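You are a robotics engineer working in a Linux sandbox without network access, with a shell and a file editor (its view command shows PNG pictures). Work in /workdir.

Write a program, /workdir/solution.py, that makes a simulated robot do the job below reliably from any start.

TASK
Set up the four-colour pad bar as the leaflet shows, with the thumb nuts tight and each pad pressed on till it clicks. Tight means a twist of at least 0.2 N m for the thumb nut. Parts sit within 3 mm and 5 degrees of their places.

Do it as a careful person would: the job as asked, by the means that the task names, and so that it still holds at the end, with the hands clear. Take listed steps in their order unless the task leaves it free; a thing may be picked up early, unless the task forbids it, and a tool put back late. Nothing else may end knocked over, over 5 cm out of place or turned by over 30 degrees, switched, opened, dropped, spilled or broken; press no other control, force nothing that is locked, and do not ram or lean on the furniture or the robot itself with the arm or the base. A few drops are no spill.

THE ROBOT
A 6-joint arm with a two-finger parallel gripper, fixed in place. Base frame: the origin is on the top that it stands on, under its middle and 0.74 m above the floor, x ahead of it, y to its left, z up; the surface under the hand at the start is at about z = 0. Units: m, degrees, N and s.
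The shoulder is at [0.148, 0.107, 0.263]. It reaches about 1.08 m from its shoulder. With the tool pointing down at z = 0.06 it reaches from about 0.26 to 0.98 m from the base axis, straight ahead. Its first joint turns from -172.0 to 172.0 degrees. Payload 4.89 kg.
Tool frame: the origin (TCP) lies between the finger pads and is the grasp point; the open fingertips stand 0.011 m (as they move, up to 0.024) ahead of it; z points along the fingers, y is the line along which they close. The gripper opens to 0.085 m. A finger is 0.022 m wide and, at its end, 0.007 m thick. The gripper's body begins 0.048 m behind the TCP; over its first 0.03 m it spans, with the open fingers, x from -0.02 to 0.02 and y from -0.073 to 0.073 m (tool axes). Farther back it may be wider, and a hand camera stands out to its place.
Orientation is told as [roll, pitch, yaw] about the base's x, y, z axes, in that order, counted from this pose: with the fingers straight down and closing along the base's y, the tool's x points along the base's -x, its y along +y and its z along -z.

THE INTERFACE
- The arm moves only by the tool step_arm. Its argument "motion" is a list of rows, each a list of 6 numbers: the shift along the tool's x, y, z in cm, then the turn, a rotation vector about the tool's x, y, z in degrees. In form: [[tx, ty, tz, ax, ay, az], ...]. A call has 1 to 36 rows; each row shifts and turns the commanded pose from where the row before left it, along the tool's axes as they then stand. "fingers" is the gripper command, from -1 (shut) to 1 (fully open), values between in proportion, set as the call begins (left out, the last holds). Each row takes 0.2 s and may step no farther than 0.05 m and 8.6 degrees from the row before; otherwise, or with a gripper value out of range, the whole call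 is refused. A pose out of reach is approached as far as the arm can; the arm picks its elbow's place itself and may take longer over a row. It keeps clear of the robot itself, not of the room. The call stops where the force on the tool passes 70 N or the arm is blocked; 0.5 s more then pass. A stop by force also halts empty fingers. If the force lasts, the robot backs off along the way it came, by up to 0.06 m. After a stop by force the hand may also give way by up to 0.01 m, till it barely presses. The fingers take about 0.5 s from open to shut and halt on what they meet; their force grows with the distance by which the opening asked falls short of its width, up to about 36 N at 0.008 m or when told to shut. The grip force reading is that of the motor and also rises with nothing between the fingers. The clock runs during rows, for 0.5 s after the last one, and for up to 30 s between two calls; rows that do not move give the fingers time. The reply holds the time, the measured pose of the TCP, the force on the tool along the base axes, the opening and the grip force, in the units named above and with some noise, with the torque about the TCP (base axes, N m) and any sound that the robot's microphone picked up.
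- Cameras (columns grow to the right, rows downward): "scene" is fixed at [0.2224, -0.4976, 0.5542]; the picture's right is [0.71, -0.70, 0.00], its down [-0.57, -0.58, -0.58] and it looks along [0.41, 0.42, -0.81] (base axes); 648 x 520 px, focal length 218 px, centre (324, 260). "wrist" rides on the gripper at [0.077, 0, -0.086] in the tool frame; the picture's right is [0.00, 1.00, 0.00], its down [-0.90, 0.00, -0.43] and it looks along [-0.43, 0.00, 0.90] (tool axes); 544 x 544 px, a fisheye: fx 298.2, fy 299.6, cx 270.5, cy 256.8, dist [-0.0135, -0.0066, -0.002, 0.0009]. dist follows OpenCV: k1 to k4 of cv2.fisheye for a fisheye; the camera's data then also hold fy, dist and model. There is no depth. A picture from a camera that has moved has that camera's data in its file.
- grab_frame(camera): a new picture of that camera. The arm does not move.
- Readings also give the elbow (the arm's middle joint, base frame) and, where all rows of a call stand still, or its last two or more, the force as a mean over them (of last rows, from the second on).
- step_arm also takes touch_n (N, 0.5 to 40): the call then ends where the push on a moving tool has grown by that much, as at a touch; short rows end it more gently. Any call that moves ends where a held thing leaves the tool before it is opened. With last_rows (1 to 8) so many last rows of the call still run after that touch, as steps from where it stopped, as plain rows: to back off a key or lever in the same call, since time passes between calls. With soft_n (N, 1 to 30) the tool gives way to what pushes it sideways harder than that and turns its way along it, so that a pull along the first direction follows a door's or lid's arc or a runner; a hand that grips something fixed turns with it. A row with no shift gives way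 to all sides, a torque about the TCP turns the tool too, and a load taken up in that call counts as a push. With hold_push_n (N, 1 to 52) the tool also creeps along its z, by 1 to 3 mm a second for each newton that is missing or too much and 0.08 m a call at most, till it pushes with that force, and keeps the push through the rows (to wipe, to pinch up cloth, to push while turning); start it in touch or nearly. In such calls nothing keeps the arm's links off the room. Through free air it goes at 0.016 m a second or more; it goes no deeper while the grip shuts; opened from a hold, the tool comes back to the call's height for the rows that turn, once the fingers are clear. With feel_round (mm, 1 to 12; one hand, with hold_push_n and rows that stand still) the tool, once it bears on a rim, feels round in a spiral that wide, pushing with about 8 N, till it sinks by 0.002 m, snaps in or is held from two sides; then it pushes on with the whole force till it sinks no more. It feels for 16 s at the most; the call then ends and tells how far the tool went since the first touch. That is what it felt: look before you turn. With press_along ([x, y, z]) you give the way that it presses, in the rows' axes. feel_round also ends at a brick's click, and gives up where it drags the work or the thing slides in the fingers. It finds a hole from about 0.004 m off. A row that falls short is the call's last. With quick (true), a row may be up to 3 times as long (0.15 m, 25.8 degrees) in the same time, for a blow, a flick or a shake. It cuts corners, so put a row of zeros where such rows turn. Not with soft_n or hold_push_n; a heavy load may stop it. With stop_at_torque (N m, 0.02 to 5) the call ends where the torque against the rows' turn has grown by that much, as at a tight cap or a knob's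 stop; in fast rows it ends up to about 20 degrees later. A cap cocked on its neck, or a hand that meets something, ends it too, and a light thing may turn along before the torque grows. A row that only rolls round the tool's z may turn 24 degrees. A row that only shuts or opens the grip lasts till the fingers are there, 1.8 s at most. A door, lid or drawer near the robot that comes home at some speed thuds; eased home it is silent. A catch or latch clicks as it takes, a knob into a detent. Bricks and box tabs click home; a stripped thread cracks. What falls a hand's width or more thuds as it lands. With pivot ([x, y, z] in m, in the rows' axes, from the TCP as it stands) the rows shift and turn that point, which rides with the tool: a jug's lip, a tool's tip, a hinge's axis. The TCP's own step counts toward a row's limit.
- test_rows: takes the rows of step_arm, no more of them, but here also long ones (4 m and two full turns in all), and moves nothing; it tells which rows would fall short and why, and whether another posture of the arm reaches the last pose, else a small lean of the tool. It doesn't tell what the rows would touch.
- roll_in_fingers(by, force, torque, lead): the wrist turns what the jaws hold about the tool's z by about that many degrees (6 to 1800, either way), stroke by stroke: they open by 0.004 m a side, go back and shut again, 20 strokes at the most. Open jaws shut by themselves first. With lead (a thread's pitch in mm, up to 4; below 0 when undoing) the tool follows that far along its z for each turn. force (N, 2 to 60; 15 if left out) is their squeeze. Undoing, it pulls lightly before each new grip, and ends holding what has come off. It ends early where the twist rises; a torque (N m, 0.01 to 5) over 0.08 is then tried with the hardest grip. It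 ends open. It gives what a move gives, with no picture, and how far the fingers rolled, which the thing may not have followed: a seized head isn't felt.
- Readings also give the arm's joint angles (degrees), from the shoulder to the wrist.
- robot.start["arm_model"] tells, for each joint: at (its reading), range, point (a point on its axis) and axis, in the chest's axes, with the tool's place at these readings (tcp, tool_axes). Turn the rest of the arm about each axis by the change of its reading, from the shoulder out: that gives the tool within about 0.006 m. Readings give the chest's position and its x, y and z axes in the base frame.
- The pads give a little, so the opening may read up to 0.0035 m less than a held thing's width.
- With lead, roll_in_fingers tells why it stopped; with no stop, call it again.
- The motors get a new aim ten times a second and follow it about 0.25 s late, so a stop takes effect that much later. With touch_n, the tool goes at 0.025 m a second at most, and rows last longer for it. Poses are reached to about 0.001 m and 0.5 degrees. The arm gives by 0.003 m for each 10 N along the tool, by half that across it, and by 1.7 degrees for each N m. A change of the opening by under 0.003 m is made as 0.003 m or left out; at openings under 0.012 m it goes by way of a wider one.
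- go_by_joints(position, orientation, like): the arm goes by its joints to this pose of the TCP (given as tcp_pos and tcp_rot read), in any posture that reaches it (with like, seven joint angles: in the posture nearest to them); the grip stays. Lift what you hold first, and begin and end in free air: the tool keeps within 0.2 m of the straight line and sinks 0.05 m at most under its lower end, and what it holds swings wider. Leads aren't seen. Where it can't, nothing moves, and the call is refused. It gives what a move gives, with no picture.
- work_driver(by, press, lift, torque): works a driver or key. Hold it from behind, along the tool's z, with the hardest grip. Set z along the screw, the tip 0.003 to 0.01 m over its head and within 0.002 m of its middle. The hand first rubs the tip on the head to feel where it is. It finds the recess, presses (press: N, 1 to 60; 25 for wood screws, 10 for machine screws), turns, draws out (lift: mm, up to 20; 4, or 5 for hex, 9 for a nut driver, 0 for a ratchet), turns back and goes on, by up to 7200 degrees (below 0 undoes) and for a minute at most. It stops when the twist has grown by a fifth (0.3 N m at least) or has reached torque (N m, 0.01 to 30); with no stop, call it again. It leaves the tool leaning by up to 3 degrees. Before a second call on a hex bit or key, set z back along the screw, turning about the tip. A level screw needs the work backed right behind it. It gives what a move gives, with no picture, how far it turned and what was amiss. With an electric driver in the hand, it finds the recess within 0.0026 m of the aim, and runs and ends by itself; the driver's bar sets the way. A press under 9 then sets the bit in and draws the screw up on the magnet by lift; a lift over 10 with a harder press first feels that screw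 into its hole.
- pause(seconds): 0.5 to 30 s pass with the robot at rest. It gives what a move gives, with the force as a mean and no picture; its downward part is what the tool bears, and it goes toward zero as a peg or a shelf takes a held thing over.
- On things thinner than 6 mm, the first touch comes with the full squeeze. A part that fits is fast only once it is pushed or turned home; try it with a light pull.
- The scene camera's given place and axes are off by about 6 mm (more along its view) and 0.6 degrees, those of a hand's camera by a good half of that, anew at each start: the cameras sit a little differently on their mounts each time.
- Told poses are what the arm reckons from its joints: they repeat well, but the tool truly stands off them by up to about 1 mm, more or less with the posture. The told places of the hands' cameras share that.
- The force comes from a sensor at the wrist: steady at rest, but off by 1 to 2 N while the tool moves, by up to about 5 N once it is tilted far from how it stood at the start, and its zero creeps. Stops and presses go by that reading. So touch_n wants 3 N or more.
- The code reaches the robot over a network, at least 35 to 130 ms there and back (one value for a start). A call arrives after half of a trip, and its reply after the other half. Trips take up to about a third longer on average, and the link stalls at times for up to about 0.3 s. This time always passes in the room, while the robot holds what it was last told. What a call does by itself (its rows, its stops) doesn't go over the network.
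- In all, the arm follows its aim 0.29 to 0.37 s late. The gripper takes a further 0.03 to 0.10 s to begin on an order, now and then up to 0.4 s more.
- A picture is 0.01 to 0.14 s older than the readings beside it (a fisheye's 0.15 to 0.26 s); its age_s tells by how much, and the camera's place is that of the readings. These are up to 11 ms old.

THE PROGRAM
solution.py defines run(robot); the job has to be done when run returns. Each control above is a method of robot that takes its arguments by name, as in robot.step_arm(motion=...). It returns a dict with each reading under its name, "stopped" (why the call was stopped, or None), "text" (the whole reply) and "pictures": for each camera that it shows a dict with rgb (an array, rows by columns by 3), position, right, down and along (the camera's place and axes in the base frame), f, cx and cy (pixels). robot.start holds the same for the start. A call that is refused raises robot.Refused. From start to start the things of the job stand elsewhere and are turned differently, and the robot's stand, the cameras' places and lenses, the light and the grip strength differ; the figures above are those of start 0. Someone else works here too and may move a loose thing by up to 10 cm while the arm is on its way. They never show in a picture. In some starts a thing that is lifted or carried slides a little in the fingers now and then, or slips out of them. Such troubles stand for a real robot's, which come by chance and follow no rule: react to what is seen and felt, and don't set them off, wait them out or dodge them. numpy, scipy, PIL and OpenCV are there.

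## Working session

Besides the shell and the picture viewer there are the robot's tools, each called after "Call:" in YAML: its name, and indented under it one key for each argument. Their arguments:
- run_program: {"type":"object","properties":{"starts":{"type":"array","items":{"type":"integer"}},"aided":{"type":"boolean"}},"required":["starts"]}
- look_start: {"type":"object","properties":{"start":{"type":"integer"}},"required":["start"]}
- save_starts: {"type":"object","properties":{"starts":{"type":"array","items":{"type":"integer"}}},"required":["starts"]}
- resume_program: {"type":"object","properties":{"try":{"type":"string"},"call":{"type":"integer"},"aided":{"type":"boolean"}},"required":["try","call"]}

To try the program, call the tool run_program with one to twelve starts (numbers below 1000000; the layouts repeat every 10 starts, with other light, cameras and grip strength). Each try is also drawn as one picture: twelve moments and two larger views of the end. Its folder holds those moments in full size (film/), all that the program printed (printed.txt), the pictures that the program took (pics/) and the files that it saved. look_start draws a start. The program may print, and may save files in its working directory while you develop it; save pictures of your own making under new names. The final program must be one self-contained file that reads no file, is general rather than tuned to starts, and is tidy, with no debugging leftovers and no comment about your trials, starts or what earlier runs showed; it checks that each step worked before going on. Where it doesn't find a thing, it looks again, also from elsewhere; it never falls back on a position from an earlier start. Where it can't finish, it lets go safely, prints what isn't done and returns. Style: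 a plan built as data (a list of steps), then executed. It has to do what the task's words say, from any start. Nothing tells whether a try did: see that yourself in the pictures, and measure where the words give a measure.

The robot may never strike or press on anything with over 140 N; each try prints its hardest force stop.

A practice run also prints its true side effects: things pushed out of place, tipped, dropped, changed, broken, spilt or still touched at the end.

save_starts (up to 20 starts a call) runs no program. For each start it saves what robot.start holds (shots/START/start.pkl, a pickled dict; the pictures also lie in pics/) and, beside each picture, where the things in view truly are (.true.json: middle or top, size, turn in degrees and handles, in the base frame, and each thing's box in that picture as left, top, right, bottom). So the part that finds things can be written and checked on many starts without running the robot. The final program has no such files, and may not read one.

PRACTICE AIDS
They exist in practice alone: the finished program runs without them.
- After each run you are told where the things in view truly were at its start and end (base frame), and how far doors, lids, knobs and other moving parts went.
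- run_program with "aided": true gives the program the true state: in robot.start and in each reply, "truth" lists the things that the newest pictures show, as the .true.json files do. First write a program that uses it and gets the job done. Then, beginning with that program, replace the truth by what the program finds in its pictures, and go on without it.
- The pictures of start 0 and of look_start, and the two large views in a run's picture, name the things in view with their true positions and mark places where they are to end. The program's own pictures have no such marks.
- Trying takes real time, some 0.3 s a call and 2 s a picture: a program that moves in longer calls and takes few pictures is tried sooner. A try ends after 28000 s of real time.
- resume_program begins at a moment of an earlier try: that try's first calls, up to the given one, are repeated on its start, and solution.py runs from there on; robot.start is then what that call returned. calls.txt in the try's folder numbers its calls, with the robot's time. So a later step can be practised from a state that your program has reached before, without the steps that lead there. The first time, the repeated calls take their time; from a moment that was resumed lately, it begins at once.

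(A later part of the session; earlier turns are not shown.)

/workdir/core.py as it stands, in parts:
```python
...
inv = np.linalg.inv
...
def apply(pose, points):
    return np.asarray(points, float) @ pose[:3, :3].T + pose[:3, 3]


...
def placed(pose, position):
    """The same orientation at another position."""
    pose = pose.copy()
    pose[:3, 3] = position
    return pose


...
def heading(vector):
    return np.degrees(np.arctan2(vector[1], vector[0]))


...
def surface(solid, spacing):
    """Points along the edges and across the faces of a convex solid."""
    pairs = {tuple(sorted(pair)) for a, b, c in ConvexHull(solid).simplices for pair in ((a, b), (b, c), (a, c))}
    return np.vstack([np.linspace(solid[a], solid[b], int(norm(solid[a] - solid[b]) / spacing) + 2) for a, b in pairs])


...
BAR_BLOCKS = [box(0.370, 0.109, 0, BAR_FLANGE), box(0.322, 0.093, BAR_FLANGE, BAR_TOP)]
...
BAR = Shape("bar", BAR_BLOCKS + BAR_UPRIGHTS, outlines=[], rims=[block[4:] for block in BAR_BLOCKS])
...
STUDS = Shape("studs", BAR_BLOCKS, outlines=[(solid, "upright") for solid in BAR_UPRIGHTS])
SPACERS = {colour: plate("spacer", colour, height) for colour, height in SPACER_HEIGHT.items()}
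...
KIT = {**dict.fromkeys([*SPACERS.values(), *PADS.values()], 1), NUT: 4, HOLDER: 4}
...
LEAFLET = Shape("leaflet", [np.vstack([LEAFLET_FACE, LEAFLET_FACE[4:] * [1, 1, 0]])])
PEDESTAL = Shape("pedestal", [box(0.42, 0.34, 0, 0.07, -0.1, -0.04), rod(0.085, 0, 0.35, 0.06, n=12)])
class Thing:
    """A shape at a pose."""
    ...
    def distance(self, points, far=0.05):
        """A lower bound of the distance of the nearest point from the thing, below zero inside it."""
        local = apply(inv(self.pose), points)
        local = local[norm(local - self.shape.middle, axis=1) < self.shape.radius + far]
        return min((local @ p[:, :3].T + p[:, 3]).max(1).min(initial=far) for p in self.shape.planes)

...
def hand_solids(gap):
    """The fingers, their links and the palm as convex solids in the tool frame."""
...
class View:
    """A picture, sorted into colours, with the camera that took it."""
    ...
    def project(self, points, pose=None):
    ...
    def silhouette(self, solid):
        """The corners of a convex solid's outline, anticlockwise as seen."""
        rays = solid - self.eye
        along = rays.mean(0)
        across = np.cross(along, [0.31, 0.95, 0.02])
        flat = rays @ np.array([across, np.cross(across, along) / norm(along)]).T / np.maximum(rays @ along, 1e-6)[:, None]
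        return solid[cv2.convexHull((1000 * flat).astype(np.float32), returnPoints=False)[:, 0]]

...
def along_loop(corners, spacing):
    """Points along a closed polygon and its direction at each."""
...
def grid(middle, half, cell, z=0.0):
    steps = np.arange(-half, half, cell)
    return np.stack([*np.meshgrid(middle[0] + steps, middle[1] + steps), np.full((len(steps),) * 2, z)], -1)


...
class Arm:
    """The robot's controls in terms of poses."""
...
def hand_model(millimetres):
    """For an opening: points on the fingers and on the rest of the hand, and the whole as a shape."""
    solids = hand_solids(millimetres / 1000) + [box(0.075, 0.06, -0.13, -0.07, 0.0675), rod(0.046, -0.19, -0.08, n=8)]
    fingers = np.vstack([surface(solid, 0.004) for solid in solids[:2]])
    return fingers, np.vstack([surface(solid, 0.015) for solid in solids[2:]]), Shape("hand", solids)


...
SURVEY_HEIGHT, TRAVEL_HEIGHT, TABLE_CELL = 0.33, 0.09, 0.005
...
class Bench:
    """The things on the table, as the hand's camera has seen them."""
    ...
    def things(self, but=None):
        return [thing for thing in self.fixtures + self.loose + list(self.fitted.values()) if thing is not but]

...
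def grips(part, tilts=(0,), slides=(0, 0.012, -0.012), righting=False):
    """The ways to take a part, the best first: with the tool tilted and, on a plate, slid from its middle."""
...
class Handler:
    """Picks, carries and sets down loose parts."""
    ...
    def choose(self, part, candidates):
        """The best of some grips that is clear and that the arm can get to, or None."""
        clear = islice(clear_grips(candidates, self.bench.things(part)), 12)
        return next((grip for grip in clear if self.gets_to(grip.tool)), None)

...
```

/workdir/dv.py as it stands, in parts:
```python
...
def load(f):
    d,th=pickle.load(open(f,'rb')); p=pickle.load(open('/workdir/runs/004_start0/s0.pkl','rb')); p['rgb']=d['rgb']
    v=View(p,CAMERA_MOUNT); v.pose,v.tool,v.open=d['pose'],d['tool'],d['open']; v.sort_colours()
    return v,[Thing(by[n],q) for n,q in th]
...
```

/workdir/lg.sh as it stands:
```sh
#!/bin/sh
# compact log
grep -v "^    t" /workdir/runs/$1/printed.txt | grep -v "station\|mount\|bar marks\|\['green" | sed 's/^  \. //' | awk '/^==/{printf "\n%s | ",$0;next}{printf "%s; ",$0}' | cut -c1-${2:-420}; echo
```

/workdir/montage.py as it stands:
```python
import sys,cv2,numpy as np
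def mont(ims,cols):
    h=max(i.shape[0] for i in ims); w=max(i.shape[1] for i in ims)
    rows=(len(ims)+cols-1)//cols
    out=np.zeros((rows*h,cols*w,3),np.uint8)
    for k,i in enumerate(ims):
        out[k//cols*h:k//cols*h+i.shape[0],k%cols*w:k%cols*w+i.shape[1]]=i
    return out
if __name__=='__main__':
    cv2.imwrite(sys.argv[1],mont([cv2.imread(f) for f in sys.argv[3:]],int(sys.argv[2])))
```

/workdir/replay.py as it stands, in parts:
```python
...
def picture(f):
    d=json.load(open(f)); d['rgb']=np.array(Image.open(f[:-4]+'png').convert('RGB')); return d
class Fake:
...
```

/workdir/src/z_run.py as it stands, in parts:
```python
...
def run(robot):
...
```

```bash
cd /workdir && ./lg.sh 014_start9 300 | tail -5 | cut -c1-420; cat > mk.py <<'E'
import cv2,sys,glob
from montage import mont
size=int(sys.argv[1]); cols=int(sys.argv[2])
ims=[]
for k in sys.argv[3:]:
    if '_start' in k: run=k; continue
    for f in sorted(glob.glob(f'runs/{run}/k{k}*.jpg')):
        im=cv2.resize(cv2.imread(f),(size,size),interpolation=cv2.INTER_AREA); cv2.putText(im,run[4:]+' '+f.split('/')[-1][:-4],(5,18),0,.6,(255,255,255),2); ims.append(im)
cv2.imwrite('v/a.png',mont(ims,cols))
E
python mk.py 560 3 014_start6 099 102 141 014_start9 074 076 118
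```

```text
== yellow spacer yellow 199.1 | look yellow spacer [ 0.07  0.16 -0.  ] 0.983 1.0; gripped [-0.78  0.24 -0.18] moved [-0.28 -0.57] 0.899 0.042; in hand [0.04 0.02 0.07] [ 0.    0.11 -0.  ] 0.992 0.042; left 0.252 of 41.0 off [-0.29 -0.97] [0.17 0.04 0.14] [ 0.1 -0.3  0.2]; 
== holder green 229.7 | look holder [-0.36 -0.37 -0.  ] 0.938 0.994; gripped [0.04 0.19 0.07] moved [0.4  0.05] 0.979 0.042; in hand [-3.51  0.03 -5.04] [ -0.   -10.59  -0.01] 0.408 0.042; SLID; left 36.672 of 25.0 off [ 0.2  -0.16] [-0.01  0.04  0.12] [-0.4 -0.4  0.2]; left 36.218 of 25.0 off [ 0.1
== holder green 304.7 | look holder [-1.36  1.44 -0.  ] 0.959 0.983; gripped [ 0.09  0.2  -0.25] moved [ 0.63 -0.21] 0.964 0.042; in hand [-3.29  0.03 -4.86] [ -0.03 -10.02   0.02] 0.416 0.042; SLID; left 35.747 of 25.0 off [-0.35  0.14] [0.03 0.05 0.18] [0.1 0.  0.4]; left 35.755 of 25.0 off [-0.45
== holder green 371.0 | look holder [-2.19  2.45 -0.  ] 0.964 0.986; gripped [-0.08  0.22  0.03] moved [0.47 0.38] 0.969 0.042; in hand [-3.03  0.01 -6.49] [ -0.03 -11.81  -0.01] 0.462 0.042; SLID; left 31.838 of 25.0 off [0.4  1.03] [ 0.25 -0.07 -0.08] [ 1.9  2.1 -0.7]; left 35.645 of 25.0 off [-0.
```

View /workdir/v/a.png

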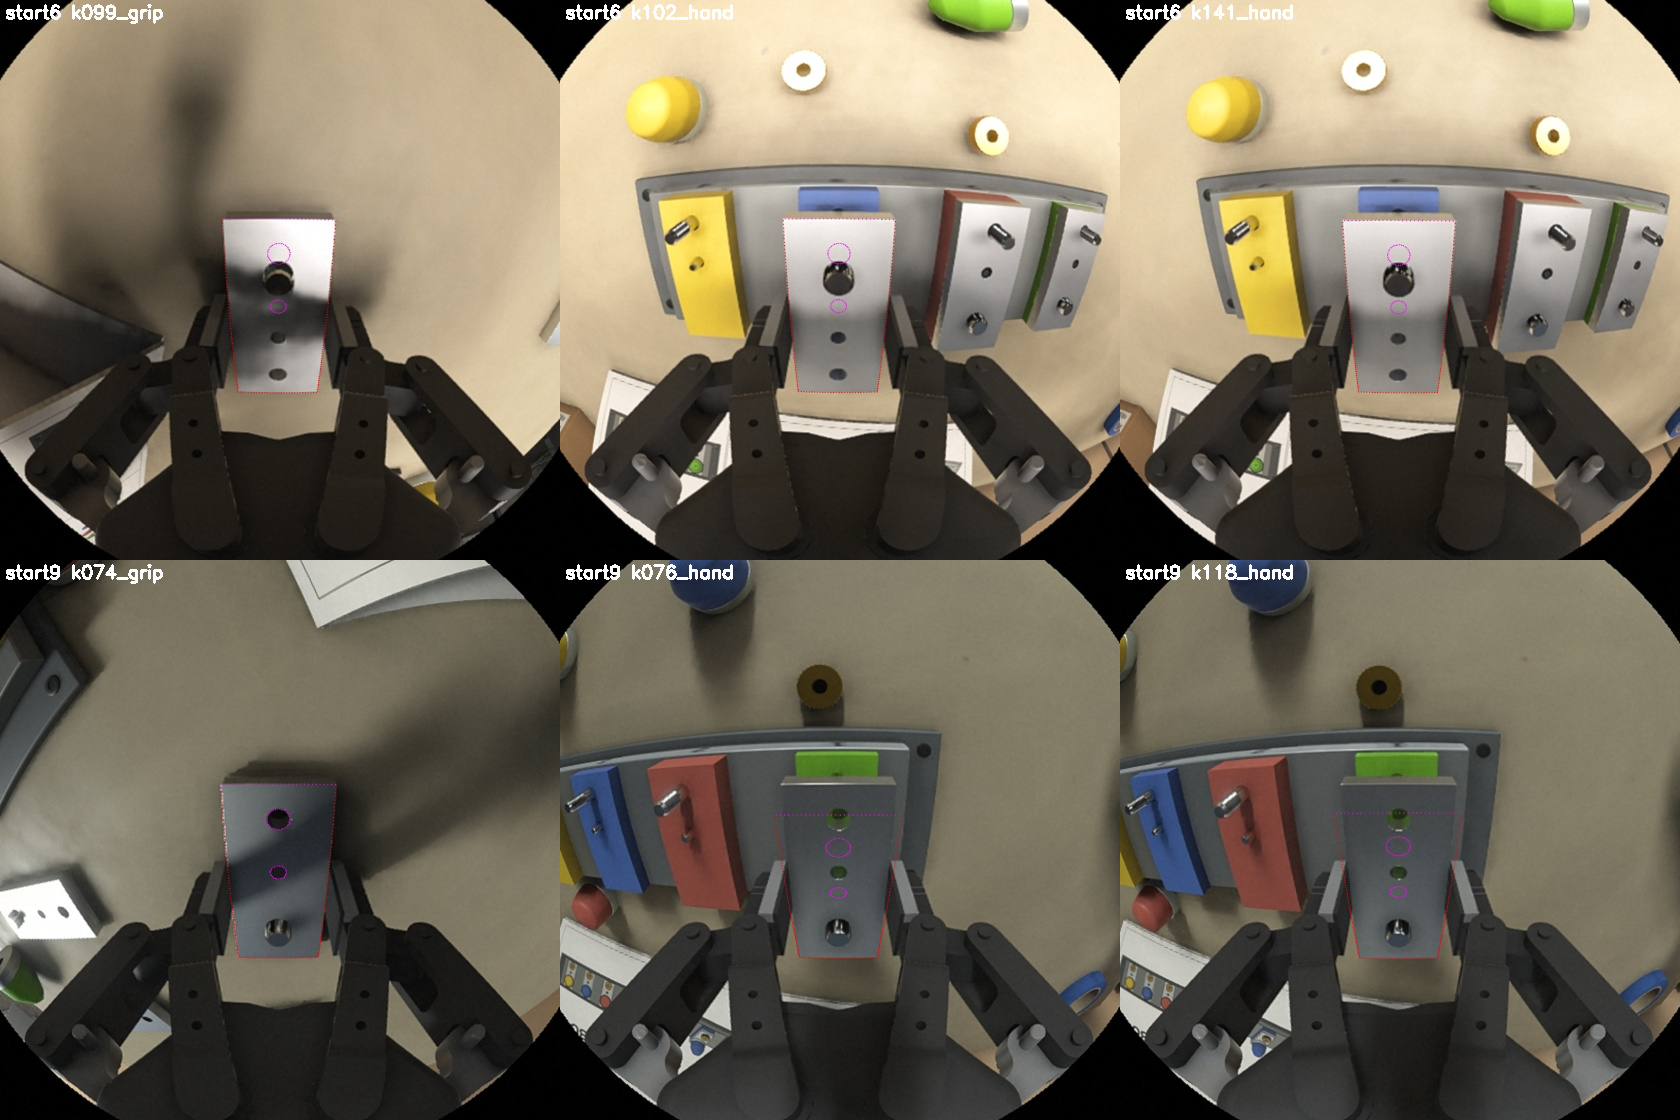

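```bash
cd /workdir && python - <<'E'
import cv2,glob,json
from montage import mont
fs=[sorted(glob.glob(f'runs/014_start{s}/film/*.png'))[-1] for s in (7,5,3,8)]
cv2.imwrite('v/a.png',mont([cv2.resize(cv2.imread(f),(800,640)) for f in fs],2))
for s in range(10):
    d=json.load(open(glob.glob(f'runs/01[24]_start{s}/pics/000_scene.json')[0])); print(s,d['position'])
E
```

```text
0 [0.2224, -0.4976, 0.5542]
1 [0.402, -0.6467, 0.7146]
2 [0.2216, -0.6458, 0.5553]
3 [0.2196, -0.649, 0.7133]
4 [0.0545, -0.6486, 0.5555]
5 [0.3968, 0.6492, 0.5542]
6 [0.2242, -0.6352, 0.5428]
7 [0.4007, -0.6456, 0.7152]
8 [0.0542, -0.6487, 0.5552]
9 [0.0541, -0.6484, 0.5552]
```

View /workdir/v/a.png

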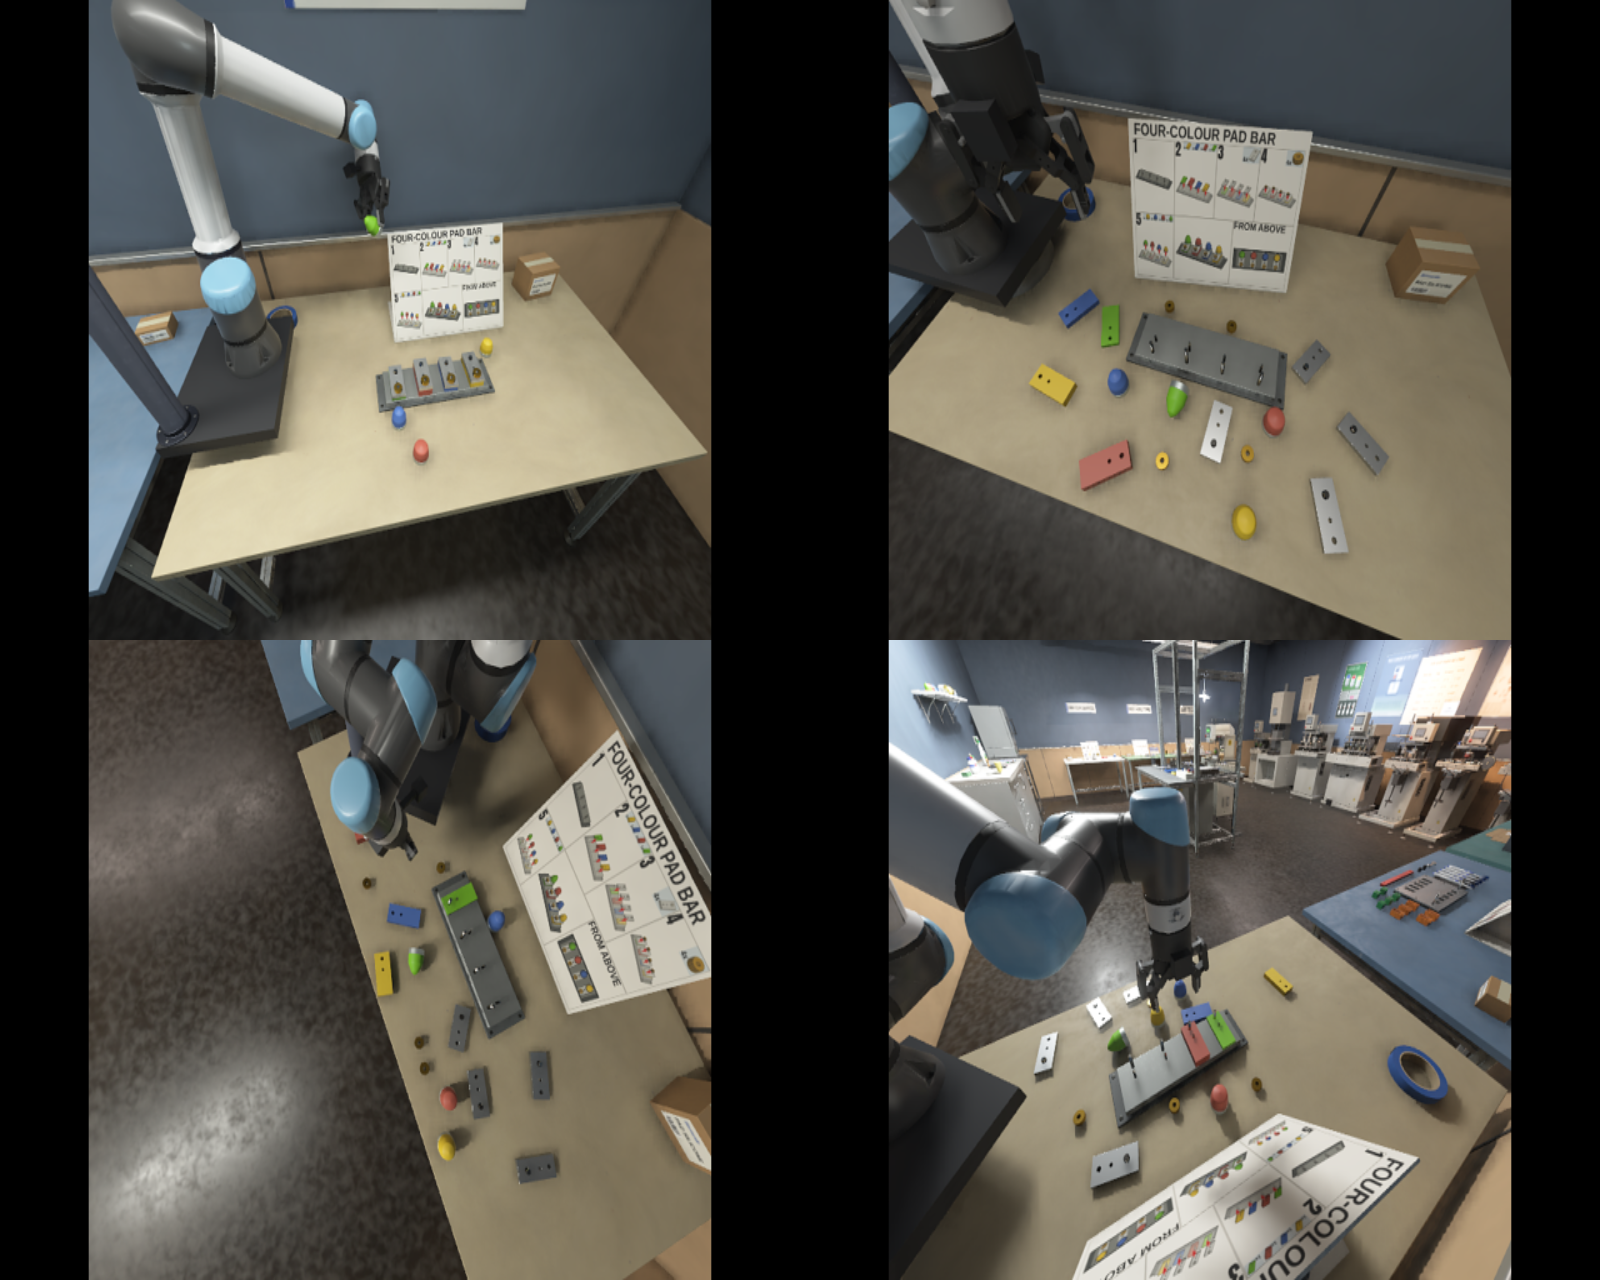

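```bash
cd /workdir && cat >> replay.py <<'E'
by={s.name:s for s in [*KIT,BAR,STUDS,LEAFLET,PEDESTAL]}
def state(run,k,arm=None):
    d=pickle.load(open(f'runs/{run}/state_{k}.pkl','rb')); b=Bench(arm or Arm(Fake(run))); T=lambda t:Thing(by[t[0]],t[1])
    b.mount,b.stations,b.table=d['mount'],d['stations'],d['table'].astype(np.float32); b.fixtures=[T(t) for t in d['fixtures'] if t[0] in by]; b.bar=[t for t in b.fixtures if t.shape is BAR][0]
    b.places=grid(d['places']+[.8,.8,0],.8,TABLE_CELL); b.loose=[T(t) for t in d['loose']]; b.fitted={(by[k[0]],k[1]):T(t) for k,t in d['fitted'].items()}
    return b
E
cat > u3.py <<'E'
from replay import *
b=state('014_start8',2); h=Handler(b.arm,b); p=[x for x in b.loose if x.shape is SPACERS['blue']][0]
g=h.choose(p,grips(p)); print(g.tool[:3,3],heading(g.tool[:,0]),g.opening,g.cost,(inv(b.bar.pose)@g.tool)[:3,3]*1000, heading((inv(b.bar.pose)@g.tool)[:,0]))
for z in (g.tool[2,3],0.0364):
    tool=placed(g.tool,[*g.tool[:2,3],z])
    for k,s in enumerate(hand_model(58)[2].solids):
        pts=apply(tool,surface(s,.002)); d=[(round(t.distance(pts)*1000,1),t.shape.name) for t in b.things(p)]; print(k,min(d),end=' ')
    print()
fs=sorted(glob.glob('runs/014_start8/pics/*_wrist.json'))
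v=View(picture(fs[-2]),b.mount,.058); im=v.rgb.astype(np.uint8)[:,:,::-1].copy(); im=cv2.resize(im,None,fx=2,fy=2,interpolation=cv2.INTER_CUBIC)
tool=placed(g.tool,[*g.tool[:2,3],.0364])
for s in [apply(b.bar.pose,x) for x in BAR_BLOCKS]+[apply(tool,x) for x in hand_solids(.058)[:2]]+[apply(v.tool,x) for x in hand_solids(.058)[:6]]:
    for q in v.project(along_loop(v.silhouette(s),.002)[0]): cv2.circle(im,tuple((q*2+.5).astype(int).tolist()),1,(0,0,255),-1)
cv2.imwrite('v/a.png',im)
E
python u3.py
```

```text
[ 0.48 -0.5   0.03] 123.59782510503669 0.058 3.025263449780234 [-91.69 -87.58  30.  ] -11.406299758731949
0 (np.float64(2.9), 'bar') 1 (np.float64(29.7), 'blue pad') 2 (np.float64(5.5), 'green spacer') 3 (np.float64(26.3), 'blue pad') 4 (np.float64(6.5), 'red spacer') 5 (np.float64(21.0), 'blue pad') 6 (np.float64(25.0), 'bar') 7 (np.float64(31.0), 'bar') 8 (np.float64(41.0), 'bar') 
0 (np.float64(3.2), 'bar') 1 (np.float64(29.7), 'blue pad') 2 (np.float64(6.2), 'green spacer') 3 (np.float64(28.5), 'blue pad') 4 (np.float64(10.9), 'red spacer') 5 (np.float64(25.5), 'blue pad') 6 (np.float64(31.4), 'bar') 7 (np.float64(37.4), 'bar') 8 (np.float64(47.4), 'bar') 
```

View /workdir/v/a.png

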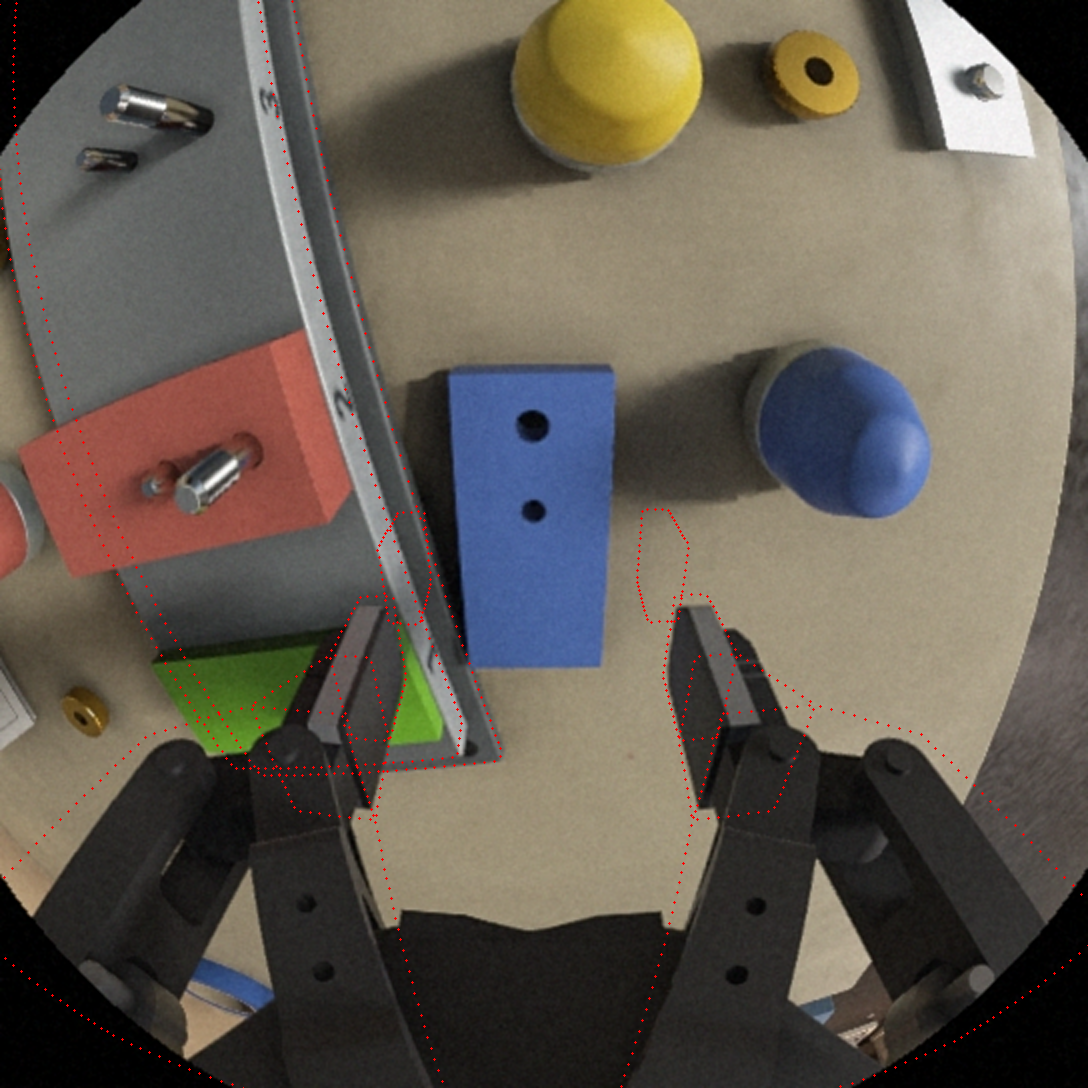

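```bash
cd /workdir && grep -A22 "== green spacer" runs/014_start3/printed.txt | cut -c1-330 | head -24; for s in 1 4 6 7 9; do grep -h "DRAG\|RELOC\|SETB\|SLID" runs/014_start$s/printed.txt | cut -c1-80 | tr '\n' ';'; echo; done
```

```text
  . == green spacer green 88.5
  . look green spacer [-0.29  0.18 -0.  ] 0.9 0.981
  . gap 0.0
SETBACK the fingers did not shut on the green spacer
    t106 [0.2628, -0.207, 0.0248] F [-1.45  1.5   7.85] T [-0.15, -0.2, -0.02] gap 0.012 0.0 {'fingers': -0.7176470588235294} stopped in row 1: the force on the tool passed its limit at 70 N (the readings are from after the stop); the commanded pose is now the measured one
  . == green spacer green 107.9
  . look green spacer [-0.37  1.4  -0.  ] 0.011 0.0
  . gone green spacer [ 0.26 -0.2   0.  ] 0.011 0.0
SETBACK the green spacer is no longer where it was
  . == green spacer green 113.7
  . RELOCATE green spacer [ 0.3  -0.13  0.  ] False tilt 170.0 2.078
  . look green spacer [-0.3   0.14 -0.  ] 0.992 0.993
  . gripped [-0.39  0.01  0.31] moved [ 0.76 -0.3 ] 0.984 0.042
    t140 [0.2785, -0.5783, 0.026] F [-1.3  0.4  0.9] T [-0.04, -0.18, 0.05] gap 0.042 37.3 {'touch_n': 4} TOUCH
  . look green spacer [ 0.76  0.21 -0.  ] 0.892 0.917
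  . gripped [-0.5   0.05 -0.41] moved [0.49 0.2 ] 0.996 0.042
  . in hand [ 0.09  0.04 -0.14] [ 0.    0.12 -0.  ] 0.992 0.042
    t162 [0.2708, -0.3342, 0.0655] F [-1.8  0.8 -0.7] T [-0.03, -0.16, -0.02] gap 0.042 37.2 {'touch_n': 4} TOUCH
  . left 17.745 of 33.0 off [-0.18 -0.53] [-0.2   0.07  0.17] [-1.8  0.8 -0.7]
    t166 [0.2707, -0.3338, 0.0477] F [-1.4  0.3  0.9] T [-0.1, -0.13, 0.0] gap 0.042 37.4 {'touch_n': 8} TOUCH
  . left 0.153 of 33.0 off [-0.28 -0.13] [-0.   -0.13 -0.24] [-1.4  0.3  0.9]
  . == red spacer red 169.5
  . DRAG red spacer [-0.04 -0.26  0.01] [-0.03 -0.03  0.  ] tilt 135.0
    t182 [0.1129, -0.3019, 0.1169] F [-1.3 -0.1 -0.2] T [0.04, -0.17, -0.08] gap 0.0 30.9 {'fingers': -1.0} out of reach, approached as far as the arm can: row 21 (row 21: the arm would meet the robot's body; short by 0.004 m and 3.0 degrees)
  . RELOCATE blue spacer [ 0.23 -0.02  0.01] False tilt 130.0 4.439;  . DRAG holder [ 1.03 -0.23  0.  ] [-0.14  0.04  0.  ] tilt 155.0;SETBACK the nut is no longer where it was;  . RELOCATE green pad [ 0.74 -0.3   0.02] True tilt 158.0 0.663;
SETBACK a move fell short by 0.258 m (stopped in row 4: the held thing left the ;  . DRAG holder [ 1.06 -0.2   0.  ] [-0.16  0.09  0.  ] tilt 145.0;SETBACK a move fell short by 0.000 m (stopped in row 3: the held thing left the ;  . RELOCATE green pad [ 0.84 -0.23  0.02] True tilt 158.0 0.437;  . RELOCATE red pad [ 0.94 -0.29  0.02] False tilt 170.0 1.243;  . RELOCATE blue pad [ 0.27 -0.13  0.03] False tilt 160.0 1.678;
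  . RELOCATE yellow spacer [ 0.31 -0.14  0.01] False tilt 160.0 2.533;SETBACK the holder does not go on;SETBACK the holder does not go on;
  . RELOCATE blue spacer [ 0.27 -0.04  0.01] False tilt 140.0 3.647;  . SLID;  . RELOCATE holder [ 1.   -0.27  0.  ] False tilt 152.0 3.837;  . RELOCATE nut [ 0.4  -0.07  0.01] False tilt 170.0 2.792;  . RELOCATE green pad [0.57 0.   0.02] True tilt 158.0 1.639;SETBACK a move fell short by 0.212 m (stopped in row 36: the arm was blocked (ha;
SETBACK a move fell short by 0.226 m (stopped in row 16: the held thing left the;  . SLID;SETBACK the holder does not go on;  . SLID;SETBACK the holder does not go on;  . SLID;SETBACK the holder does not go on;
```

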